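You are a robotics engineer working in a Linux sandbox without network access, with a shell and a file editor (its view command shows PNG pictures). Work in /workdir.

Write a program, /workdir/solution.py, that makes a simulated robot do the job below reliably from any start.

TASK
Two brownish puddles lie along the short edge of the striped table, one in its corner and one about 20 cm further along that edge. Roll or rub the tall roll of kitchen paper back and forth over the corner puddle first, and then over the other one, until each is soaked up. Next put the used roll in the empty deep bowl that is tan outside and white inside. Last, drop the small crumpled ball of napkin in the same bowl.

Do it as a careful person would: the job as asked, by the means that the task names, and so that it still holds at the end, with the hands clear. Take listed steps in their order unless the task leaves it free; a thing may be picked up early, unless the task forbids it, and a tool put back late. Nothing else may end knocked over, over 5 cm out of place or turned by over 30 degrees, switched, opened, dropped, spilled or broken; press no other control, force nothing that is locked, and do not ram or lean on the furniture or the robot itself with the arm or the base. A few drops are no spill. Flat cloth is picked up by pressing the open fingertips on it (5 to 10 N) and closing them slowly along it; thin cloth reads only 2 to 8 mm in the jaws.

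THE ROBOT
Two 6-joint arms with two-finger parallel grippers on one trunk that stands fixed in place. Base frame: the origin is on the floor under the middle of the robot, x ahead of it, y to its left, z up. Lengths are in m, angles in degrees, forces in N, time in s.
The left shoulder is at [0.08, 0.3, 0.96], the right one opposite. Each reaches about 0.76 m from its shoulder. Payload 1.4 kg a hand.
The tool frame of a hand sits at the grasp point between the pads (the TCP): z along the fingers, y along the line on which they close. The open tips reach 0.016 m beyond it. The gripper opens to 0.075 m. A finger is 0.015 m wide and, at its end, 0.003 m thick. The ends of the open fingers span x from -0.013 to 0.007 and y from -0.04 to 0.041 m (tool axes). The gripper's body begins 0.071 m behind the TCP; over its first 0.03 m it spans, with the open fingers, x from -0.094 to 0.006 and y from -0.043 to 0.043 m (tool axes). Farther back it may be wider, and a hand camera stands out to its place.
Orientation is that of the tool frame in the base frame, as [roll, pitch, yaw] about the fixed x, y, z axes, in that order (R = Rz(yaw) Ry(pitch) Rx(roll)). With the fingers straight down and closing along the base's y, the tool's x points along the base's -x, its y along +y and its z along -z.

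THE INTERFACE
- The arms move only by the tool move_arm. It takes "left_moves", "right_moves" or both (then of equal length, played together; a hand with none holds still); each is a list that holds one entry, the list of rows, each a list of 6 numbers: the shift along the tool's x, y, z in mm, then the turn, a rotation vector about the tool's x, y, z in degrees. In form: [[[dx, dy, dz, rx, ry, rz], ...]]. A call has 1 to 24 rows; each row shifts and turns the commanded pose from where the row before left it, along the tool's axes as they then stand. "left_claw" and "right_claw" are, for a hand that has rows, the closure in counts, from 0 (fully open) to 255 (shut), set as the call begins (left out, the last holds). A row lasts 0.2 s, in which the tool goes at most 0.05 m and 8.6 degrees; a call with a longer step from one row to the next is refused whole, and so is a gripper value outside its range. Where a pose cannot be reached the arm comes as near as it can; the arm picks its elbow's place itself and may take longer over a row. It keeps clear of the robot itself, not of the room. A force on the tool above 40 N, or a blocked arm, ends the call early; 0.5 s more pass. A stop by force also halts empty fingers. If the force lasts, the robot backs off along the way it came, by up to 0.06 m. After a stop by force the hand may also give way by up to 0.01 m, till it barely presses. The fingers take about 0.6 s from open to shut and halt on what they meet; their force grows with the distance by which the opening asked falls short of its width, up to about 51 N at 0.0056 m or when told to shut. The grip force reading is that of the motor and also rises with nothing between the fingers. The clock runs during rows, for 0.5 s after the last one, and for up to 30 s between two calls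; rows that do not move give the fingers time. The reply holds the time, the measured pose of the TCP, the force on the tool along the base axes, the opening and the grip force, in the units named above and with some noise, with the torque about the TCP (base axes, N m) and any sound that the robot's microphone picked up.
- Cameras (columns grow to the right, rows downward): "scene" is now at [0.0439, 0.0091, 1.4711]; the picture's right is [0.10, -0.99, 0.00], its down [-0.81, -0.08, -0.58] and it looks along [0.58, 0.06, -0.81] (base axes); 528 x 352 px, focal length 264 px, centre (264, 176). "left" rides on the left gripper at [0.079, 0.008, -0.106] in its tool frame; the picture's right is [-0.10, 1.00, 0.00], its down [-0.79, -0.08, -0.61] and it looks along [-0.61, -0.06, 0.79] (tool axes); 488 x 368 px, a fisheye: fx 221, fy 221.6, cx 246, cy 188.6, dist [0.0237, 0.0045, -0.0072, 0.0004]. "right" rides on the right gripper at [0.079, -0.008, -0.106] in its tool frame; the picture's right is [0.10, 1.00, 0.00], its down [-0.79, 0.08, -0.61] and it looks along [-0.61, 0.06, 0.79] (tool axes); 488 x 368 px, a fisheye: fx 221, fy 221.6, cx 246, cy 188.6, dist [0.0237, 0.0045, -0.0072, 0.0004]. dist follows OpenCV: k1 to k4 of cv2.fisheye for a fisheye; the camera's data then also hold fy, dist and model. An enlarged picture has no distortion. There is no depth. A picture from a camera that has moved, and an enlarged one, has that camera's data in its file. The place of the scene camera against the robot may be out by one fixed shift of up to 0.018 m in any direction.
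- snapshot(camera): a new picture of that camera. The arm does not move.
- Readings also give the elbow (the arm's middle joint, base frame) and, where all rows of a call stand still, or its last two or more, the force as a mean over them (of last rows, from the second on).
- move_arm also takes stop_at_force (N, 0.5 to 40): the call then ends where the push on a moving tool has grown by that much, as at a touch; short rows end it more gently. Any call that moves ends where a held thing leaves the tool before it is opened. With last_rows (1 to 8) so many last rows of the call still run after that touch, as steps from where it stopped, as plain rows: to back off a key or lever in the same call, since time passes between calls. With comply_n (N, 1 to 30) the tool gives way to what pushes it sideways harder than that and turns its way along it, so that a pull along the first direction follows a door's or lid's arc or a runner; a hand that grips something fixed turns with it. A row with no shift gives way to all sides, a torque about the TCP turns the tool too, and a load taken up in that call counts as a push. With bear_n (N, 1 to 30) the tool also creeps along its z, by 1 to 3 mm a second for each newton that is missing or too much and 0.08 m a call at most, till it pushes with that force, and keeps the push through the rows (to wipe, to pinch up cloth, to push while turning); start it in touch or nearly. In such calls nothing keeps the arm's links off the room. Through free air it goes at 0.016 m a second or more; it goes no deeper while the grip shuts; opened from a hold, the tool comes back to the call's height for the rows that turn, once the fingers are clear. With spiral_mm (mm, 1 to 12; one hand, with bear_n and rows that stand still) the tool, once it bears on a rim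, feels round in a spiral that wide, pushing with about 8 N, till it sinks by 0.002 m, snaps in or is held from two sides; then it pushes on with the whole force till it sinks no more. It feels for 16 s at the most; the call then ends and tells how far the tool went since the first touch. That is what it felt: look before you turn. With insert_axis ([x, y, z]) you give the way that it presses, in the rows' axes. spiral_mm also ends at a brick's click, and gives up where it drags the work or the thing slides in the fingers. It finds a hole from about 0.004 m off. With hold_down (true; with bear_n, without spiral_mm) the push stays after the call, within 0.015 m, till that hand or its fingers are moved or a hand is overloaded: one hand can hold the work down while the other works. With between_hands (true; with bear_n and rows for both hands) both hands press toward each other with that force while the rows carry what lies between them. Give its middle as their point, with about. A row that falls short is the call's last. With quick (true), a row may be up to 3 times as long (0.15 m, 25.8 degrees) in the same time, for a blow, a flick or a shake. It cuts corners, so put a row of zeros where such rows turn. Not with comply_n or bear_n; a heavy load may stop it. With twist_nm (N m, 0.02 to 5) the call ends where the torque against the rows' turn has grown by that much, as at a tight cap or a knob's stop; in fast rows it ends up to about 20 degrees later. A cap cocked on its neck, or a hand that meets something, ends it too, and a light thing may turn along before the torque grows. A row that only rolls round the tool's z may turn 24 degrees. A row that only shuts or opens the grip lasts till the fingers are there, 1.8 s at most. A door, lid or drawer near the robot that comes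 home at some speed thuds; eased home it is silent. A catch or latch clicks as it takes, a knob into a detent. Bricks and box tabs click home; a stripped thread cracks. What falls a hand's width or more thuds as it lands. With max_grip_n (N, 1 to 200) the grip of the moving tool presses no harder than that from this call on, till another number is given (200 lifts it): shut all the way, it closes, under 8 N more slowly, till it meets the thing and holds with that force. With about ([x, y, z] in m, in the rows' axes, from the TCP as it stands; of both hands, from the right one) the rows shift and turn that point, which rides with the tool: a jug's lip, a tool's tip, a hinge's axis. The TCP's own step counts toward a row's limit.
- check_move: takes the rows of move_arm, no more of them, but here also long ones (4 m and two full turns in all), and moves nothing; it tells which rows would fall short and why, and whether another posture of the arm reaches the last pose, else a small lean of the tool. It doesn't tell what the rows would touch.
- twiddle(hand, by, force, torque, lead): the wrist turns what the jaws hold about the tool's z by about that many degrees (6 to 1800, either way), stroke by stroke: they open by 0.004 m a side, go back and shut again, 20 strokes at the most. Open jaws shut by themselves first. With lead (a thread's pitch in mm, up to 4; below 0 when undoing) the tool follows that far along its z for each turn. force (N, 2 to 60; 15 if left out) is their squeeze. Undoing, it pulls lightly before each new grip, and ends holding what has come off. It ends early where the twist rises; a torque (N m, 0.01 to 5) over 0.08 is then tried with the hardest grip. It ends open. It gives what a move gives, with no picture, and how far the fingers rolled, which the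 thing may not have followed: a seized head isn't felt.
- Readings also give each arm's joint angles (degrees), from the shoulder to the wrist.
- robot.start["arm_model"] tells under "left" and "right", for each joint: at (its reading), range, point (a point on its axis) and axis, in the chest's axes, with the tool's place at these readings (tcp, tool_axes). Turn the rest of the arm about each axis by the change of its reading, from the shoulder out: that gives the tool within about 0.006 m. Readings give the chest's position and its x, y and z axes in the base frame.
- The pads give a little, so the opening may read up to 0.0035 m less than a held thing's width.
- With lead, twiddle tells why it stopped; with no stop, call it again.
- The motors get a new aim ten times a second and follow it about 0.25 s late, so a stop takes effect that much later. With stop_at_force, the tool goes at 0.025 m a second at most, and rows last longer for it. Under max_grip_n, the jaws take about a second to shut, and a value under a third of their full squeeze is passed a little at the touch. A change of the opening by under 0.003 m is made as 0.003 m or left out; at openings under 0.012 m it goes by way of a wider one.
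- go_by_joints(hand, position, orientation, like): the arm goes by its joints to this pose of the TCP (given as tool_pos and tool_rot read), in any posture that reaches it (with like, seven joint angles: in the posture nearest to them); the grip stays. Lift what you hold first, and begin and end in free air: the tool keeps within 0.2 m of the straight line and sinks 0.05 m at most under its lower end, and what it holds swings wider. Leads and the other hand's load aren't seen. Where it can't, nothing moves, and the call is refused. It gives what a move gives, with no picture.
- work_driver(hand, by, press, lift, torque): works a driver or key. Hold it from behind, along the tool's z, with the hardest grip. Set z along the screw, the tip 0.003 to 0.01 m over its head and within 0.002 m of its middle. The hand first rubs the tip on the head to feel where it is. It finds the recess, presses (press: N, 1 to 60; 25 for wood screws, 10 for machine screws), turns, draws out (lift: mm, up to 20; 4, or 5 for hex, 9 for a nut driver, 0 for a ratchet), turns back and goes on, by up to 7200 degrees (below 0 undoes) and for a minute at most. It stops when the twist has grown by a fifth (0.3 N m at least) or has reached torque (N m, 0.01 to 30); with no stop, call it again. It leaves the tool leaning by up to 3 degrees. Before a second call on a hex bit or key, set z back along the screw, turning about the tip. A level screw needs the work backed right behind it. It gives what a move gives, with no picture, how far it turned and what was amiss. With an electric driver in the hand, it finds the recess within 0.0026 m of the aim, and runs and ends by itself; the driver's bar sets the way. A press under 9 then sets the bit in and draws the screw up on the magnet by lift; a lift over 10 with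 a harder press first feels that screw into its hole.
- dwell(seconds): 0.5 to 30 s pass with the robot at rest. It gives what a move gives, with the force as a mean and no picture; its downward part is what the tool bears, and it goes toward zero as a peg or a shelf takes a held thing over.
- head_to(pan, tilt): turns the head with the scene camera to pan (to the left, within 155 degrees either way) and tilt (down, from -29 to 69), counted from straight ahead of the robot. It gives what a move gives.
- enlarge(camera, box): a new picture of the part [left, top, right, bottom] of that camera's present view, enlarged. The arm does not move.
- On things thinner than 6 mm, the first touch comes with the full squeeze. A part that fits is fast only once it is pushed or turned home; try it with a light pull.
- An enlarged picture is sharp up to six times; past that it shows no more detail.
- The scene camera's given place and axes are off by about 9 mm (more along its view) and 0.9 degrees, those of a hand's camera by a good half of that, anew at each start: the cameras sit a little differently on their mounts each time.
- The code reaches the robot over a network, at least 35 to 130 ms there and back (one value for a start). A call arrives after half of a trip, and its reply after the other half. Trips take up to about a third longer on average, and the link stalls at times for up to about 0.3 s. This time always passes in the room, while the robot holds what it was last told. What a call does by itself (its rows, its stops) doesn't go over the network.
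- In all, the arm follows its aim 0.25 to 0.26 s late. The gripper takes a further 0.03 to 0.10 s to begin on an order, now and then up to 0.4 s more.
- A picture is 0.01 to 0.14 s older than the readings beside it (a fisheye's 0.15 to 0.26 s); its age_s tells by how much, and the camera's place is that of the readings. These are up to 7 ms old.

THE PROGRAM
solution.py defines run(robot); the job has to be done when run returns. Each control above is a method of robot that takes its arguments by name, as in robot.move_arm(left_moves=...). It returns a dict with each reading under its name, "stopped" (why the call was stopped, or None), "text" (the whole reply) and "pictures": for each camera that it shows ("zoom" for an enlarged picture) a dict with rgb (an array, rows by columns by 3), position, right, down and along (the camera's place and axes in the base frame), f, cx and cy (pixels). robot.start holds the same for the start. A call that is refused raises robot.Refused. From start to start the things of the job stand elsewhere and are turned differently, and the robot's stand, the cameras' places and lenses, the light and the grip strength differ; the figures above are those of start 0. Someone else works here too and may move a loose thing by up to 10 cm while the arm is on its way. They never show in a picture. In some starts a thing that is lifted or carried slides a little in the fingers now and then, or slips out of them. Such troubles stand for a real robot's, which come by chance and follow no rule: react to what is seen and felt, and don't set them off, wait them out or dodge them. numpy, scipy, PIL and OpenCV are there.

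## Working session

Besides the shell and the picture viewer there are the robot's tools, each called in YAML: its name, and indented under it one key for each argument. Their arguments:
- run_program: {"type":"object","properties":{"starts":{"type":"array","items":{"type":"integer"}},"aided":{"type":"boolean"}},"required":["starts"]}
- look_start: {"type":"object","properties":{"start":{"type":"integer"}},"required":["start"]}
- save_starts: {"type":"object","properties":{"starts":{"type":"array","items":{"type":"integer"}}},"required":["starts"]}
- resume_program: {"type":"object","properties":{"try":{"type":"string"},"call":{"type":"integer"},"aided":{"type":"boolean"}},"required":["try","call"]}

Start 0 reads:
time_s: 0.0
left_tool_pos: [0.3938, 0.2999, 0.8909]
left_tool_rot: [179.6, -0.6, 179.5]
left_ft_force: [-0.4, -0.9, 0.3]
left_ft_torque: [0.0, 0.02, -0.03]
left_finger_gap: 0.075
left_finger_force: 0.1
left_joint angles: [0.2, 26.3, 0.0, 92.6, 61.7, 90.4, -0.2]
left_elbow: [0.1969, 0.299, 1.1971]
right_tool_pos: [0.3004, -0.2438, 0.8847]
right_tool_rot: [179.6, 0.3, 179.9]
right_ft_force: [-0.8, -0.5, 0.4]
right_ft_torque: [-0.01, 0.0, 0.01]
right_finger_gap: 0.075
right_finger_force: 0.0
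right_joint angles: [11.0, 7.6, 0.0, 118.6, 53.4, 89.6, 11.0]
right_elbow: [0.1141, -0.2897, 1.2219]
chest position: [0.0001, 0.0, 0.9598]
chest axes: [[1.0, 0.0, 0.0], [0.0, 1.0, 0.0], [0.0, 0.0, 1.0]]
head pan, tilt: [5.8, 54.6]
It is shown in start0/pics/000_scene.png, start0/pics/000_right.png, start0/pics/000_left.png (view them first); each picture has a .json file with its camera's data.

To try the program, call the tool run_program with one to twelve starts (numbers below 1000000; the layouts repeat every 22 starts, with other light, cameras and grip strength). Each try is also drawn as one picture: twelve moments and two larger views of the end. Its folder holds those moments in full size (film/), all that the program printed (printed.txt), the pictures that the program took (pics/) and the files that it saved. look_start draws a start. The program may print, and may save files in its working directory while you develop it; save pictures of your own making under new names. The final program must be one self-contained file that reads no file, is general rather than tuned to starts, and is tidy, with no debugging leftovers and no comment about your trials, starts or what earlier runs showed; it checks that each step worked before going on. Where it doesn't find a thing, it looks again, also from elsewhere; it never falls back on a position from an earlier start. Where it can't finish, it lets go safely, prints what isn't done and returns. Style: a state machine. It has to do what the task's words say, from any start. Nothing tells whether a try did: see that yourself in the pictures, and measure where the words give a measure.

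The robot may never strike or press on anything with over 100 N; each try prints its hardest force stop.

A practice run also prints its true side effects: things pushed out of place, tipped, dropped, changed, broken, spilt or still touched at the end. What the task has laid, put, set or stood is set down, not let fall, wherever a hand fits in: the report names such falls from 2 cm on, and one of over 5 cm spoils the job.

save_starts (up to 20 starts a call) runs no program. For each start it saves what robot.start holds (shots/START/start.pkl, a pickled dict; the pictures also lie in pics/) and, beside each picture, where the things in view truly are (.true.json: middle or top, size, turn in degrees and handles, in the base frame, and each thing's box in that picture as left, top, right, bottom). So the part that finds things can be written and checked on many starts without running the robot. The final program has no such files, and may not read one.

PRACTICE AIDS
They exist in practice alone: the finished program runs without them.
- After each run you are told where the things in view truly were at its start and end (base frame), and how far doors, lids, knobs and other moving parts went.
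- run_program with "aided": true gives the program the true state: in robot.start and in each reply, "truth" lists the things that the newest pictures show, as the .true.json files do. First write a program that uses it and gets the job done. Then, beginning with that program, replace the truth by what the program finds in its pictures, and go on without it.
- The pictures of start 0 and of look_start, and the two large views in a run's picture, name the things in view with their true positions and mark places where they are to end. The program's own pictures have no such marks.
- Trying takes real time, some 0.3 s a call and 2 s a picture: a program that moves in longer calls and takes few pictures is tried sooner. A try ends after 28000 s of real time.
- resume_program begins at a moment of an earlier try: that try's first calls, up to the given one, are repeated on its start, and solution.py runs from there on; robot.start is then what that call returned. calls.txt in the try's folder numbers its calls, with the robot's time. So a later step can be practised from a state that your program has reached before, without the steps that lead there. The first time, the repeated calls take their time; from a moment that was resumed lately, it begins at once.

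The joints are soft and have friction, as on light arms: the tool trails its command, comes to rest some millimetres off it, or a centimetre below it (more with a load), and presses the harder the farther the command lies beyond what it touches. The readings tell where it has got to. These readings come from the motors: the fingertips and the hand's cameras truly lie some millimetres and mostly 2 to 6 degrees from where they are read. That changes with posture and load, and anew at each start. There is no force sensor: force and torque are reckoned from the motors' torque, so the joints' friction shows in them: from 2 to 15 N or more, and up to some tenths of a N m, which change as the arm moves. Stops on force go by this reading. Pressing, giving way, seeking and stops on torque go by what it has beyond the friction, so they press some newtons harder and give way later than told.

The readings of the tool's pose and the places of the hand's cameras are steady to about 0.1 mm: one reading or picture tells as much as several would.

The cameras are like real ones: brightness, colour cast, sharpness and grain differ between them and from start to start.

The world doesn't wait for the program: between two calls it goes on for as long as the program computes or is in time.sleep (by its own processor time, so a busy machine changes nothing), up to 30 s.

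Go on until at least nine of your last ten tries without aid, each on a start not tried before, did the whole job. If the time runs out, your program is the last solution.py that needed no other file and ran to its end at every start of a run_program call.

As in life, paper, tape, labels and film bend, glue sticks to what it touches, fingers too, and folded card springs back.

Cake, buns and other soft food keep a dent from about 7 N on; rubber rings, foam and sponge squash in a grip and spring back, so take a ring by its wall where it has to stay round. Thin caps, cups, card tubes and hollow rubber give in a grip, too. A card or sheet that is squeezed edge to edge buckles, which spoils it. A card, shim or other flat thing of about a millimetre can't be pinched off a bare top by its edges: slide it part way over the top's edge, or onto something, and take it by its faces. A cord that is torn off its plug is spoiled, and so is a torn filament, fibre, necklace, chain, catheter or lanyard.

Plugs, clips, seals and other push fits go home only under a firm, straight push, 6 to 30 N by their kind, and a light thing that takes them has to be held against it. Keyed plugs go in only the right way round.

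```bash
cd /workdir; ls -laR . | head -50; cat start0/pics/*.json; nproc; free -g; python3 -c "import cv2, scipy, numpy; print(cv2.__version__, scipy.__version__, numpy.__version__)"
```

```text
.:
total 16
drwxr-xr-x  4 agent agent 4096 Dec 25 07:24 .
drwxr-xr-x 22 root  root  4096 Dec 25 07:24 ..
drwxr-xr-x  2 agent agent 4096 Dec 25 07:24 pics
drwxr-xr-x  3 agent agent 4096 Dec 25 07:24 start0

./pics:
total 8
drwxr-xr-x 2 agent agent 4096 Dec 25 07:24 .
drwxr-xr-x 4 agent agent 4096 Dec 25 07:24 ..

./start0:
total 12
drwxr-xr-x 3 agent agent 4096 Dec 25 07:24 .
drwxr-xr-x 4 agent agent 4096 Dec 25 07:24 ..
drwxr-xr-x 2 agent agent 4096 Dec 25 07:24 pics

./start0/pics:
total 880
drwxr-xr-x 2 agent agent   4096 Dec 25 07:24 .
drwxr-xr-x 3 agent agent   4096 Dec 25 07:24 ..
-rw-r--r-- 1 agent agent    275 Jan  1  1970 000_left.json
-rw-r--r-- 1 agent agent 248126 Jan  1  1970 000_left.png
-rw-r--r-- 1 agent agent    274 Jan  1  1970 000_right.json
-rw-r--r-- 1 agent agent 305536 Jan  1  1970 000_right.png
-rw-r--r-- 1 agent agent    197 Jan  1  1970 000_scene.json
-rw-r--r-- 1 agent agent 320624 Jan  1  1970 000_scene.png
{"position": [0.3163, 0.3073, 0.9978], "right": [0.1047, 0.9945, 0.0048], "down": [0.7934, -0.0864, 0.6025], "along": [0.5997, -0.0593, -0.7981], "f": 221.0, "cx": 246.0, "cy": 188.6, "fy": 221.6, "dist": [0.0237, 0.0045, -0.0072, 0.0004], "model": "fisheye", "age_s": 0.252}{"position": [0.2192, -0.2519, 0.9906], "right": [-0.0974, 0.9952, 0.0069], "down": [0.784, 0.0724, 0.6165], "along": [0.6131, 0.0654, -0.7873], "f": 221.0, "cx": 246.0, "cy": 188.6, "fy": 221.6, "dist": [0.0237, 0.0045, -0.0072, 0.0004], "model": "fisheye", "age_s": 0.174}{"position": [0.0439, 0.0091, 1.4711], "right": [0.1007, -0.9949, 0.0], "down": [-0.8106, -0.082, -0.5799],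 "along": [0.5769, 0.0584, -0.8147], "f": 263.9, "cx": 264.0, "cy": 176.0, "age_s": 0.032}2
               total        used        free      shared  buff/cache   available
Mem:               3           0           3           0           0           3
Swap:              0           0           0
4.12.0 1.16.1 2.3.5
```

View /workdir/start0/pics/000_scene.png

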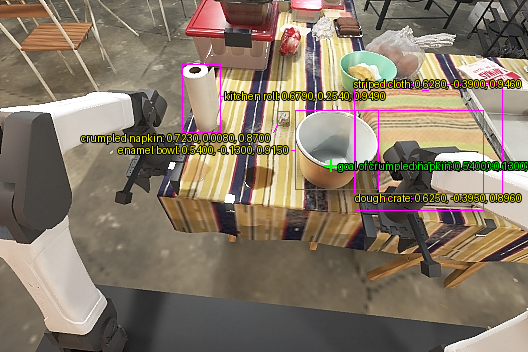

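View /workdir/start0/pics/000_right.png

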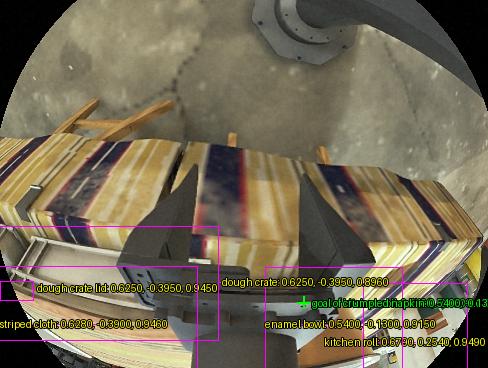

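View /workdir/start0/pics/000_left.png

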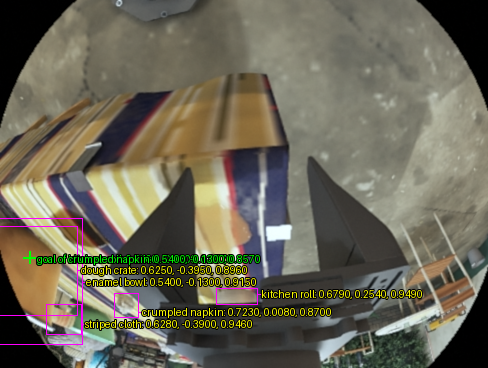

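save_starts:
  starts: [0,1,2,3,4,5,6,7,8,9,10,11,12,13,14,15,16,17,18,19]

```text
shots/0: start.pkl, pics/000_scene.true.json, pics/000_right.true.json, pics/000_left.true.json
shots/1: start.pkl, pics/000_scene.true.json, pics/000_right.true.json, pics/000_left.true.json
shots/2: start.pkl, pics/000_scene.true.json, pics/000_right.true.json, pics/000_left.true.json
shots/3: start.pkl, pics/000_scene.true.json, pics/000_right.true.json, pics/000_left.true.json
shots/4: start.pkl, pics/000_scene.true.json, pics/000_right.true.json, pics/000_left.true.json
shots/5: start.pkl, pics/000_scene.true.json, pics/000_right.true.json, pics/000_left.true.json
shots/6: start.pkl, pics/000_scene.true.json, pics/000_right.true.json, pics/000_left.true.json
shots/7: start.pkl, pics/000_scene.true.json, pics/000_right.true.json, pics/000_left.true.json
shots/8: start.pkl, pics/000_scene.true.json, pics/000_right.true.json, pics/000_left.true.json
shots/9: start.pkl, pics/000_scene.true.json, pics/000_right.true.json, pics/000_left.true.json
shots/10: start.pkl, pics/000_scene.true.json, pics/000_right.true.json, pics/000_left.true.json
shots/11: start.pkl, pics/000_scene.true.json, pics/000_right.true.json, pics/000_left.true.json
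shots/12: start.pkl, pics/000_scene.true.json, pics/000_right.true.json, pics/000_left.true.json
shots/13: start.pkl, pics/000_scene.true.json, pics/000_right.true.json, pics/000_left.true.json
shots/14: start.pkl, pics/000_scene.true.json, pics/000_right.true.json, pics/000_left.true.json
shots/15: start.pkl, pics/000_scene.true.json, pics/000_right.true.json, pics/000_left.true.json
shots/16: start.pkl, pics/000_scene.true.json, pics/000_right.true.json, pics/000_left.true.json
shots/17: start.pkl, pics/000_scene.true.json, pics/000_right.true.json, pics/000_left.true.json
shots/18: start.pkl, pics/000_scene.true.json, pics/000_right.true.json, pics/000_left.true.json
shots/19: start.pkl, pics/000_scene.true.json, pics/000_right.true.json, pics/000_left.true.json
```

look_start:
  start: 1

```text
time_s: 0.0
left_tool_pos: [0.393, 0.2996, 0.8865]
left_tool_rot: [179.6, -0.9, 179.3]
left_ft_force: [-0.3, -0.3, 0.8]
left_ft_torque: [0.03, 0.03, -0.04]
left_finger_gap: 0.0749
left_finger_force: 0.0
left_joint angles: [0.3, 26.7, 0.0, 93.2, 61.1, 90.4, -0.3]
left_elbow: [0.1982, 0.2989, 1.1959]
right_tool_pos: [0.2963, -0.244, 0.884]
right_tool_rot: [179.6, -0.5, 180.0]
right_ft_force: [-0.2, -0.8, -0.2]
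right_ft_torque: [0.01, 0.01, 0.02]
right_finger_gap: 0.0749
right_finger_force: 0.1
right_joint angles: [11.0, 7.7, 0.0, 118.8, 53.9, 89.5, 11.0]
right_elbow: [0.1147, -0.2889, 1.2221]
chest position: [0.0, 0.0001, 0.9599]
chest axes: [[1.0, 0.0, 0.0], [0.0, 1.0, 0.0], [0.0, 0.0, 1.0]]
head pan, tilt: [14.4, 47.9]
pictures: runs/002_start1/pics/000_scene.png, runs/002_start1/pics/000_right.png, runs/002_start1/pics/000_left.png
```

```bash
cd /workdir; ls -R shots/0 runs; cat shots/0/pics/000_scene.true.json; echo; python3 -c "
import pickle
d=pickle.load(open('shots/0/start.pkl','rb'))
for k,v in d.items():
    if k=='pictures':
        for c,p in v.items(): print(c,{a:(b if a!='rgb' else b.shape) for a,b in p.items()})
    else: print(k,':',v)
"
```

```text
runs:
002_start1

runs/002_start1:
pics

runs/002_start1/pics:
000_left.json
000_left.png
000_right.json
000_right.png
000_scene.json
000_scene.png

shots/0:
pics
start.pkl

shots/0/pics:
000_left.json
000_left.png
000_left.true.json
000_right.json
000_right.png
000_right.true.json
000_scene.json
000_scene.png
000_scene.true.json
{"time_s": 0.0, "things": [{"name": "kitchen roll", "centre": [0.679, 0.254, 0.949], "size": [0.068, 0.068, 0.198], "yaw": 12.0, "tilt": 0, "foot_top_z": [0.85, 1.048], "box": [182, 64, 220, 132]}, {"name": "enamel bowl", "centre": [0.54, -0.13, 0.915], "size": [0.2, 0.195, 0.13], "yaw": -90.0, "tilt": 0, "foot_top_z": [0.85, 0.98], "box": [295, 110, 378, 189]}, {"name": "crumpled napkin", "centre": [0.723, 0.008, 0.87], "size": [0.05, 0.04, 0.04], "yaw": -10.0, "tilt": 0, "foot_top_z": [0.85, 0.89], "box": [277, 111, 289, 125]}, {"name": "dough crate", "centre": [0.625, -0.395, 0.896], "size": [0.276, 0.366, 0.092], "yaw": -86.0, "tilt": 0, "foot_top_z": [0.85, 0.942], "box": [355, 110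, 483, 210]}, {"name": "dough crate lid", "centre": [0.625, -0.395, 0.945], "size": [0.29, 0.38, 0.006], "yaw": -86.0, "tilt": 0, "foot_top_z": [0.942, 0.948]}, {"name": "striped cloth", "centre": [0.628, -0.39, 0.946], "corners": [[0.843, -0.539, 0.928], [0.816, -0.224, 0.925], [0.397, -0.237, 0.933], [0.433, -0.57, 0.925]], "top_z": 0.951, "own_corners": [[0.397, -0.237, 0.933], [0.433, -0.57, 0.925], [0.843, -0.539, 0.928], [0.814, -0.223, 0.908]], "lies_open": 0.92, "box": [354, 84, 502, 193]}]}
stopped : None
text : time_s: 0.0
left_tool_pos: [0.3938, 0.2999, 0.8909]
left_tool_rot: [179.6, -0.6, 179.5]
left_ft_force: [-0.4, -0.9, 0.3]
left_ft_torque: [0.0, 0.02, -0.03]
left_finger_gap: 0.075
left_finger_force: 0.1
left_joint angles: [0.2, 26.3, 0.0, 92.6, 61.7, 90.4, -0.2]
left_elbow: [0.1969, 0.299, 1.1971]
right_tool_pos: [0.3004, -0.2438, 0.8847]
right_tool_rot: [179.6, 0.3, 179.9]
right_ft_force: [-0.8, -0.5, 0.4]
right_ft_torque: [-0.01, 0.0, 0.01]
right_finger_gap: 0.075
right_finger_force: 0.0
right_joint angles: [11.0, 7.6, 0.0, 118.6, 53.4, 89.6, 11.0]
right_elbow: [0.1141, -0.2897, 1.2219]
chest position: [0.0001, 0.0, 0.9598]
chest axes: [[1.0, 0.0, 0.0], [0.0, 1.0, 0.0], [0.0, 0.0, 1.0]]
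head pan, tilt: [5.8, 54.6]
time_s : 0.0
left_tool_pos : [0.3938, 0.2999, 0.8909]
left_tool_rot : [179.6, -0.6, 179.5]
left_ft_force : [-0.4, -0.9, 0.3]
left_ft_torque : [0.0, 0.02, -0.03]
left_finger_gap : 0.075
left_finger_force : 0.1
left_joint angles : [0.2, 26.3, 0.0, 92.6, 61.7, 90.4, -0.2]
left_elbow : [0.1969, 0.299, 1.1971]
right_tool_pos : [0.3004, -0.2438, 0.8847]
right_tool_rot : [179.6, 0.3, 179.9]
right_ft_force : [-0.8, -0.5, 0.4]
right_ft_torque : [-0.01, 0.0, 0.01]
right_finger_gap : 0.075
right_finger_force : 0.0
right_joint angles : [11.0, 7.6, 0.0, 118.6, 53.4, 89.6, 11.0]
right_elbow : [0.1141, -0.2897, 1.2219]
chest position : [0.0001, 0.0, 0.9598]
chest axes : [[1.0, 0.0, 0.0], [0.0, 1.0, 0.0], [0.0, 0.0, 1.0]]
head pan, tilt : [5.8, 54.6]
scene {'position': array([0.0439, 0.0091, 1.4711]), 'right': array([ 0.1007, -0.9949,  0.    ]), 'down': array([-0.8106, -0.082 , -0.5799]), 'along': array([ 0.5769,  0.0584, -0.8147]), 'f': 263.9, 'cx': 264.0, 'cy': 176.0, 'age_s': 0.032, 'rgb': (352, 528, 3)}
right {'position': array([ 0.2192, -0.2519,  0.9906]), 'right': array([-0.0974,  0.9952,  0.0069]), 'down': array([0.784 , 0.0724, 0.6165]), 'along': array([ 0.6131,  0.0654, -0.7873]), 'f': 221.0, 'cx': 246.0, 'cy': 188.6, 'fy': 221.6, 'dist': array([ 0.0237,  0.0045, -0.0072,  0.0004]), 'model': 'fisheye', 'age_s': 0.174, 'rgb': (368, 488, 3)}
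left {'position': array([0.3163, 0.3073, 0.9978]), 'right': array([0.1047, 0.9945, 0.0048]), 'down': array([ 0.7934, -0.0864,  0.6025]), 'along': array([ 0.5997, -0.0593, -0.7981]), 'f': 221.0, 'cx': 246.0, 'cy': 188.6, 'fy': 221.6, 'dist': array([ 0.0237,  0.0045, -0.0072,  0.0004]), 'model': 'fisheye', 'age_s': 0.252, 'rgb': (368, 488, 3)}
arm_model : {'left': {'at': [0.25, 26.32, 0.0, 92.61, 61.7, 90.37, -0.23], 'range': [[-148.0, 173.0], [-88.0, 118.0], [0.0, 0.0], [2.0, 175.0], [-88.0, 88.0], [2.0, 178.0], [-118.0, 118.0]], 'point': [[0.06, 0.3, -0.0409], [0.08, 0.2999, 0.0], [0.08, 0.2999, 0.0], [0.197, 0.2994, 0.2366], [0.4405, 0.2983, 0.1707], [0.4792, 0.2982, 0.0962], [0.4393, 0.2986, 0.0614]], 'axis': [[0.0, 0.0, -1.0], [0.0043, 1.0, 0.0], [0.0, 0.0, 0.0], [0.0043, 1.0, 0.0], [0.0043, 1.0, 0.0], [0.9999, -0.0043, -0.0108], [0.0108, -0.0064, 0.9999]], 'slides': [False, False, False, False, False, False, False], 'tcp': [0.3939, 0.2998, -0.0691], 'tool_axes': [[-0.9999, 0.0084, 0.0108], [0.0085, 0.9999, 0.0063], [-0.0108, 0.0064, -0.9999]]}, 'right': {'at': [10.95, 7.63, 0.0, 118.62, 53.37, 89.62, 11.03], 'range': [[-148.0, 173.0], [-88.0, 118.0], [0.0, 0.0], [2.0, 175.0], [-88.0, 88.0], [2.0, 178.0], [-118.0, 118.0]], 'point': [[0.06, -0.3, -0.0409], [0.0796, -0.2962, 0.0], [0.0796, -0.2962, 0.0], [0.114, -0.2895, 0.2617], [0.3429, -0.2452, 0.1652], [0.3821, -0.2377, 0.0915], [0.3435, -0.2449, 0.0559]], 'axis': [[0.0, 0.0, 1.0], [-0.19, 0.9818, 0.0], [0.0, 0.0, 0.0], [-0.19, 0.9818, 0.0], [-0.19, 0.9818, 0.0], [-0.9818, -0.19, -0.0067], [0.0053, 0.0078, -1.0]], 'slides': [False, False, False, False, False, False, False], 'tcp': [0.3002, -0.2438, -0.0753], 'tool_axes': [[-1.0, 0.0014, -0.0053], [0.0013, 1.0, 0.0078], [0.0053, 0.0078, -1.0]]}}
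```

save_starts:
  starts: [20,21,22,23,24,25,26,27,28,29,30,31,32,33,34,35,36,37,38,39]

```text
shots/20: start.pkl, pics/000_scene.true.json, pics/000_right.true.json, pics/000_left.true.json
shots/21: start.pkl, pics/000_scene.true.json, pics/000_right.true.json, pics/000_left.true.json
shots/22: start.pkl, pics/000_scene.true.json, pics/000_right.true.json, pics/000_left.true.json
shots/23: start.pkl, pics/000_scene.true.json, pics/000_right.true.json, pics/000_left.true.json
shots/24: start.pkl, pics/000_scene.true.json, pics/000_right.true.json, pics/000_left.true.json
shots/25: start.pkl, pics/000_scene.true.json, pics/000_right.true.json, pics/000_left.true.json
shots/26: start.pkl, pics/000_scene.true.json, pics/000_right.true.json, pics/000_left.true.json
shots/27: start.pkl, pics/000_scene.true.json, pics/000_right.true.json, pics/000_left.true.json
shots/28: start.pkl, pics/000_scene.true.json, pics/000_right.true.json, pics/000_left.true.json
shots/29: start.pkl, pics/000_scene.true.json, pics/000_right.true.json, pics/000_left.true.json
shots/30: start.pkl, pics/000_scene.true.json, pics/000_right.true.json, pics/000_left.true.json
shots/31: start.pkl, pics/000_scene.true.json, pics/000_right.true.json, pics/000_left.true.json
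shots/32: start.pkl, pics/000_scene.true.json, pics/000_right.true.json, pics/000_left.true.json
shots/33: start.pkl, pics/000_scene.true.json, pics/000_right.true.json, pics/000_left.true.json
shots/34: start.pkl, pics/000_scene.true.json, pics/000_right.true.json, pics/000_left.true.json
shots/35: start.pkl, pics/000_scene.true.json, pics/000_right.true.json, pics/000_left.true.json
shots/36: start.pkl, pics/000_scene.true.json, pics/000_right.true.json, pics/000_left.true.json
shots/37: start.pkl, pics/000_scene.true.json, pics/000_right.true.json, pics/000_left.true.json
shots/38: start.pkl, pics/000_scene.true.json, pics/000_right.true.json, pics/000_left.true.json
shots/39: start.pkl, pics/000_scene.true.json, pics/000_right.true.json, pics/000_left.true.json
```

```bash
cd /workdir; mkdir -p tools view; cat > tools/sheet.py <<'E'
import pickle, sys, numpy as np, cv2
def load(s): return pickle.load(open(f'/workdir/shots/{s}/start.pkl','rb'))
if __name__=='__main__':
    for name,ss in (('a',range(0,9)),('b',range(9,18)),('c',range(18,27))):
        ims=[]
        for s in ss:
            im=load(s)['pictures']['scene']['rgb'][:,:,::-1].copy()
            cv2.putText(im,str(s),(5,340),0,1,(0,255,255),2); ims.append(im)
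        cv2.imwrite(f'/workdir/view/sheet_{name}.png',np.vstack([np.hstack(ims[i:i+3]) for i in (0,3,6)]))
E
python3 tools/sheet.py; python3 -c "
import json,pickle
for s in range(40):
    t=json.load(open(f'shots/{s}/pics/000_scene.true.json'))
    d=pickle.load(open(f'shots/{s}/start.pkl','rb'))
    print(s,' | '.join(f\"{x['name'][:14]} {x['centre']} {x.get('size','') if x['name'] in ('kitchen roll','enamel bowl','crumpled napkin') and s<4 else ''} {x.get('yaw')}\" for x in t['things'] if x['name'] not in ('dough crate lid','striped cloth')), d['head pan, tilt'], d['left_tool_pos'], d['right_tool_pos'],d['chest position'])
"
```

```text
0 kitchen roll [0.679, 0.254, 0.949] [0.068, 0.068, 0.198] 12.0 | enamel bowl [0.54, -0.13, 0.915] [0.2, 0.195, 0.13] -90.0 | crumpled napki [0.723, 0.008, 0.87] [0.05, 0.04, 0.04] -10.0 | dough crate [0.625, -0.395, 0.896]  -86.0 [5.8, 54.6] [0.3938, 0.2999, 0.8909] [0.3004, -0.2438, 0.8847] [0.0001, 0.0, 0.9598]
1 kitchen roll [0.709, 0.099, 0.949] [0.068, 0.068, 0.198] -30.0 | enamel bowl [0.54, -0.13, 0.915] [0.2, 0.195, 0.13] -90.0 | crumpled napki [0.691, -0.03, 0.87] [0.05, 0.04, 0.04] -158.0 | dough crate [0.625, -0.395, 0.896]  -86.0 [14.4, 47.9] [0.393, 0.2996, 0.8865] [0.2963, -0.244, 0.884] [0.0, 0.0001, 0.9599]
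2 kitchen roll [0.733, 0.137, 0.949] [0.068, 0.068, 0.198] 65.0 | enamel bowl [0.54, -0.18, 0.915] [0.2, 0.195, 0.13] -90.0 | crumpled napki [0.639, 0.122, 0.87] [0.05, 0.04, 0.04] -43.0 | dough crate [0.625, -0.445, 0.896]  -86.0 [-4.9, 52.8] [0.3981, 0.2975, 0.8849] [0.3066, -0.2998, 0.8844] [-0.0001, 0.0, 0.9601]
3 kitchen roll [0.604, 0.133, 0.949] [0.068, 0.068, 0.198] 99.0 | enamel bowl [0.54, -0.18, 0.915] [0.2, 0.195, 0.13] -90.0 | crumpled napki [0.641, -0.016, 0.87] [0.05, 0.04, 0.04] 104.0 | dough crate [0.625, -0.445, 0.896]  -86.0 [-7.5, 47.3] [0.3969, 0.2978, 0.8854] [0.3071, -0.299, 0.8845] [0.0, 0.0001, 0.9598]
4 kitchen roll [0.581, 0.142, 0.949]  99.0 | enamel bowl [0.54, -0.13, 0.915]  -90.0 | crumpled napki [0.626, 0.034, 0.87]  95.0 | dough crate [0.625, -0.395, 0.896]  -86.0 [-5.7, 38.8] [0.3971, 0.2978, 0.8859] [0.2992, -0.2454, 0.8846] [0.0002, -0.0001, 0.9598]
5 kitchen roll [0.625, 0.139, 0.949]  132.0 | enamel bowl [0.49, -0.18, 0.915]  -90.0 | crumpled napki [0.563, 0.007, 0.87]  159.0 | dough crate [0.575, -0.445, 0.896]  -86.0 [0.6, 41.2] [0.3031, 0.3003, 1.032] [0.2374, -0.4629, 1.0344] [-0.0001, -0.0, 0.96]
6 kitchen roll [0.751, 0.14, 0.949]  3.0 | enamel bowl [0.54, -0.18, 0.915]  -90.0 | crumpled napki [0.629, 0.028, 0.87]  -52.0 | dough crate [0.625, -0.445, 0.896]  -86.0 [7.2, 43.2] [0.3957, 0.3001, 0.8887] [0.3062, -0.2984, 0.8843] [0.0001, -0.0002, 0.9601]
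7 kitchen roll [0.635, 0.199, 0.949]  -46.0 | enamel bowl [0.49, -0.18, 0.915]  -90.0 | crumpled napki [0.623, -0.13, 0.87]  -84.0 | dough crate [0.575, -0.445, 0.896]  -86.0 [-7.0, 49.3] [0.3065, 0.2999, 1.0335] [0.2373, -0.4632, 1.0347] [0.0, 0.0001, 0.9601]
8 kitchen roll [0.623, 0.163, 0.949]  138.0 | enamel bowl [0.49, -0.13, 0.915]  -90.0 | crumpled napki [0.592, 0.028, 0.87]  19.0 | dough crate [0.575, -0.395, 0.896]  -86.0 [-17.8, 45.6] [0.305, 0.3003, 1.033] [0.2382, -0.4617, 1.0343] [-0.0002, -0.0, 0.96]
9 kitchen roll [0.78, 0.105, 0.949]  -36.0 | enamel bowl [0.59, -0.18, 0.915]  -90.0 | crumpled napki [0.698, -0.006, 0.87]  -132.0 | dough crate [0.675, -0.445, 0.896]  -86.0 [-2.4, 48.7] [0.3979, 0.2992, 0.8852] [0.3081, -0.2987, 0.8843] [0.0, -0.0001, 0.9599]
10 kitchen roll [0.793, 0.126, 0.949]  -104.0 | enamel bowl [0.59, -0.13, 0.915]  -90.0 | crumpled napki [0.758, -0.059, 0.87]  177.0 | dough crate [0.675, -0.395, 0.896]  -86.0 [15.1, 54.3] [0.3966, 0.2976, 0.8849] [0.3058, -0.3, 0.8845] [0.0001, 0.0002, 0.96]
11 kitchen roll [0.795, 0.103, 0.949]  114.0 | enamel bowl [0.59, -0.23, 0.915]  -90.0 | crumpled napki [0.76, -0.161, 0.87]  -115.0 | dough crate [0.675, -0.495, 0.896]  -86.0 [-7.1, 35.9] [0.3967, 0.303, 0.8855] [0.3072, -0.3002, 0.8846] [0.0002, -0.0, 0.96]
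12 kitchen roll [0.727, 0.164, 0.949]  -162.0 | enamel bowl [0.59, -0.23, 0.915]  -90.0 | crumpled napki [0.752, -0.033, 0.87]  48.0 | dough crate [0.675, -0.495, 0.896]  -86.0 [-8.1, 55.2] [0.3967, 0.2994, 0.8844] [0.3072, -0.2999, 0.8844] [-0.0, -0.0001, 0.9601]
13 kitchen roll [0.707, 0.211, 0.949]  4.0 | enamel bowl [0.49, -0.13, 0.915]  -90.0 | crumpled napki [0.63, 0.036, 0.87]  146.0 | dough crate [0.575, -0.395, 0.896]  -86.0 [-12.0, 51.3] [0.3051, 0.3024, 1.0332] [0.2406, -0.4661, 1.0347] [0.0002, -0.0001, 0.96]
14 kitchen roll [0.68, 0.052, 0.949]  -60.0 | enamel bowl [0.59, -0.18, 0.915]  -90.0 | crumpled napki [0.761, 0.044, 0.87]  -89.0 | dough crate [0.675, -0.445, 0.896]  -86.0 [-2.1, 41.2] [0.3977, 0.2999, 0.8851] [0.3071, -0.2987, 0.8844] [0.0002, 0.0001, 0.9601]
15 kitchen roll [0.68, 0.068, 0.949]  -152.0 | enamel bowl [0.49, -0.18, 0.915]  -90.0 | crumpled napki [0.672, -0.03, 0.87]  -34.0 | dough crate [0.575, -0.445, 0.896]  -86.0 [0.0, 42.2] [0.3119, 0.3029, 1.033] [0.2383, -0.4614, 1.0343] [0.0, -0.0001, 0.96]
16 kitchen roll [0.675, 0.088, 0.949]  101.0 | enamel bowl [0.54, -0.18, 0.915]  -90.0 | crumpled napki [0.586, 0.041, 0.87]  69.0 | dough crate [0.625, -0.445, 0.896]  -86.0 [-3.3, 48.3] [0.3971, 0.2972, 0.8858] [0.3071, -0.3007, 0.8846] [0.0002, -0.0, 0.9599]
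17 kitchen roll [0.709, -0.011, 0.949]  28.0 | enamel bowl [0.54, -0.23, 0.915]  -90.0 | crumpled napki [0.692, -0.106, 0.87]  -149.0 | dough crate [0.625, -0.495, 0.896]  -86.0 [-3.7, 42.1] [0.3977, 0.3032, 0.8844] [0.3059, -0.3001, 0.8843] [0.0, 0.0, 0.9601]
18 kitchen roll [0.707, -0.007, 0.949]  112.0 | enamel bowl [0.54, -0.23, 0.915]  -90.0 | crumpled napki [0.685, -0.12, 0.87]  -133.0 | dough crate [0.625, -0.495, 0.896]  -86.0 [-25.7, 57.9] [0.3974, 0.2993, 0.8853] [0.3056, -0.3006, 0.8842] [0.0, -0.0, 0.9601]
19 kitchen roll [0.797, 0.124, 0.949]  96.0 | enamel bowl [0.59, -0.13, 0.915]  -90.0 | crumpled napki [0.681, 0.05, 0.87]  42.0 | dough crate [0.675, -0.395, 0.896]  -86.0 [3.4, 49.8] [0.3965, 0.2974, 0.8845] [0.3041, -0.2974, 0.8841] [0.0001, -0.0001, 0.9599]
20 kitchen roll [0.648, 0.204, 0.949]  -54.0 | enamel bowl [0.54, -0.13, 0.915]  -90.0 | crumpled napki [0.667, 0.086, 0.87]  -169.0 | dough crate [0.625, -0.395, 0.896]  -86.0 [12.0, 39.8] [0.3936, 0.2991, 0.8906] [0.3004, -0.2455, 0.8844] [-0.0, -0.0, 0.9599]
21 kitchen roll [0.728, -0.027, 0.949]  -171.0 | enamel bowl [0.59, -0.18, 0.915]  -90.0 | crumpled napki [0.637, -0.01, 0.87]  86.0 | dough crate [0.675, -0.445, 0.896]  -86.0 [-8.3, 45.3] [0.3941, 0.3012, 0.8911] [0.3068, -0.2996, 0.8844] [-0.0001, 0.0001, 0.9598]
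22 kitchen roll [0.679, 0.254, 0.949]  12.0 | enamel bowl [0.54, -0.13, 0.915]  -90.0 | crumpled napki [0.723, 0.008, 0.87]  -10.0 | dough crate [0.625, -0.395, 0.896]  -86.0 [-4.1, 38.9] [0.3951, 0.3002, 0.8936] [0.3002, -0.2438, 0.8846] [-0.0, 0.0001, 0.96]
23 kitchen roll [0.709, 0.099, 0.949]  -30.0 | enamel bowl [0.54, -0.13, 0.915]  -90.0 | crumpled napki [0.691, -0.03, 0.87]  -158.0 | dough crate [0.625, -0.395, 0.896]  -86.0 [-15.5, 47.3] [0.3933, 0.3015, 0.8939] [0.299, -0.2449, 0.8843] [-0.0, 0.0001, 0.9599]
24 kitchen roll [0.733, 0.137, 0.949]  65.0 | enamel bowl [0.54, -0.18, 0.915]  -90.0 | crumpled napki [0.639, 0.122, 0.87]  -43.0 | dough crate [0.625, -0.445, 0.896]  -86.0 [-2.5, 47.2] [0.3986, 0.3009, 0.8851] [0.3068, -0.302, 0.8845] [-0.0003, -0.0, 0.9601]
25 kitchen roll [0.604, 0.133, 0.949]  99.0 | enamel bowl [0.54, -0.18, 0.915]  -90.0 | crumpled napki [0.641, -0.016, 0.87]  104.0 | dough crate [0.625, -0.445, 0.896]  -86.0 [-11.3, 55.3] [0.3971, 0.2997, 0.8851] [0.3069, -0.2993, 0.8846] [-0.0, -0.0, 0.96]
26 kitchen roll [0.581, 0.142, 0.949]  99.0 | enamel bowl [0.54, -0.13, 0.915]  -90.0 | crumpled napki [0.626, 0.034, 0.87]  95.0 | dough crate [0.625, -0.395, 0.896]  -86.0 [-11.0, 53.2] [0.3963, 0.3017, 0.8855] [0.2995, -0.2434, 0.8846] [-0.0002, 0.0001, 0.9601]
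27 kitchen roll [0.625, 0.139, 0.949]  132.0 | enamel bowl [0.49, -0.18, 0.915]  -90.0 | crumpled napki [0.563, 0.007, 0.87]  159.0 | dough crate [0.575, -0.445, 0.896]  -86.0 [7.4, 39.3] [0.3031, 0.2983, 1.0308] [0.2371, -0.4633, 1.0347] [0.0001, -0.0001, 0.9601]
28 kitchen roll [0.751, 0.14, 0.949]  3.0 | enamel bowl [0.54, -0.18, 0.915]  -90.0 | crumpled napki [0.629, 0.028, 0.87]  -52.0 | dough crate [0.625, -0.445, 0.896]  -86.0 [-11.3, 58.3] [0.3941, 0.2998, 0.8897] [0.3065, -0.3024, 0.8846] [-0.0003, -0.0002, 0.9601]
29 kitchen roll [0.635, 0.199, 0.949]  -46.0 | enamel bowl [0.49, -0.18, 0.915]  -90.0 | crumpled napki [0.623, -0.13, 0.87]  -84.0 | dough crate [0.575, -0.445, 0.896]  -86.0 [-8.0, 47.9] [0.3067, 0.302, 1.0331] [0.2381, -0.4614, 1.0344] [-0.0001, 0.0001, 0.96]
30 kitchen roll [0.623, 0.163, 0.949]  138.0 | enamel bowl [0.49, -0.13, 0.915]  -90.0 | crumpled napki [0.592, 0.028, 0.87]  19.0 | dough crate [0.575, -0.395, 0.896]  -86.0 [1.7, 47.6] [0.3049, 0.3006, 1.0332] [0.2376, -0.463, 1.0346] [-0.0001, 0.0001, 0.9602]
31 kitchen roll [0.78, 0.105, 0.949]  -36.0 | enamel bowl [0.59, -0.18, 0.915]  -90.0 | crumpled napki [0.698, -0.006, 0.87]  -132.0 | dough crate [0.675, -0.445, 0.896]  -86.0 [-10.2, 43.3] [0.398, 0.2992, 0.8855] [0.3083, -0.3001, 0.885] [0.0, 0.0, 0.96]
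32 kitchen roll [0.793, 0.126, 0.949]  -104.0 | enamel bowl [0.59, -0.13, 0.915]  -90.0 | crumpled napki [0.758, -0.059, 0.87]  177.0 | dough crate [0.675, -0.395, 0.896]  -86.0 [8.9, 46.0] [0.3965, 0.3005, 0.8849] [0.3058, -0.2992, 0.8843] [0.0, 0.0001, 0.96]
33 kitchen roll [0.795, 0.103, 0.949]  114.0 | enamel bowl [0.59, -0.23, 0.915]  -90.0 | crumpled napki [0.76, -0.161, 0.87]  -115.0 | dough crate [0.675, -0.495, 0.896]  -86.0 [-24.1, 49.1] [0.3965, 0.3028, 0.8854] [0.3071, -0.3024, 0.8846] [-0.0001, 0.0, 0.9599]
34 kitchen roll [0.727, 0.164, 0.949]  -162.0 | enamel bowl [0.59, -0.23, 0.915]  -90.0 | crumpled napki [0.752, -0.033, 0.87]  48.0 | dough crate [0.675, -0.495, 0.896]  -86.0 [-6.2, 55.6] [0.397, 0.3003, 0.8854] [0.3074, -0.2999, 0.8848] [-0.0001, 0.0, 0.96]
35 kitchen roll [0.707, 0.211, 0.949]  4.0 | enamel bowl [0.49, -0.13, 0.915]  -90.0 | crumpled napki [0.63, 0.036, 0.87]  146.0 | dough crate [0.575, -0.395, 0.896]  -86.0 [10.5, 53.9] [0.3051, 0.3023, 1.0327] [0.2414, -0.4648, 1.0343] [0.0, -0.0002, 0.9601]
36 kitchen roll [0.68, 0.052, 0.949]  -60.0 | enamel bowl [0.59, -0.18, 0.915]  -90.0 | crumpled napki [0.761, 0.044, 0.87]  -89.0 | dough crate [0.675, -0.445, 0.896]  -86.0 [-0.4, 47.0] [0.3979, 0.3027, 0.8853] [0.3072, -0.302, 0.8845] [0.0, -0.0001, 0.96]
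37 kitchen roll [0.68, 0.068, 0.949]  -152.0 | enamel bowl [0.49, -0.18, 0.915]  -90.0 | crumpled napki [0.672, -0.03, 0.87]  -34.0 | dough crate [0.575, -0.445, 0.896]  -86.0 [-0.9, 41.1] [0.3121, 0.3029, 1.0333] [0.237, -0.4629, 1.0344] [-0.0001, 0.0, 0.96]
38 kitchen roll [0.675, 0.088, 0.949]  101.0 | enamel bowl [0.54, -0.18, 0.915]  -90.0 | crumpled napki [0.586, 0.041, 0.87]  69.0 | dough crate [0.625, -0.445, 0.896]  -86.0 [-11.3, 45.6] [0.3972, 0.3007, 0.8857] [0.3072, -0.3026, 0.8845] [-0.0, 0.0001, 0.96]
39 kitchen roll [0.709, -0.011, 0.949]  28.0 | enamel bowl [0.54, -0.23, 0.915]  -90.0 | crumpled napki [0.692, -0.106, 0.87]  -149.0 | dough crate [0.625, -0.495, 0.896]  -86.0 [2.0, 53.3] [0.3979, 0.3004, 0.8846] [0.3059, -0.3016, 0.8842] [-0.0, 0.0, 0.96]
```

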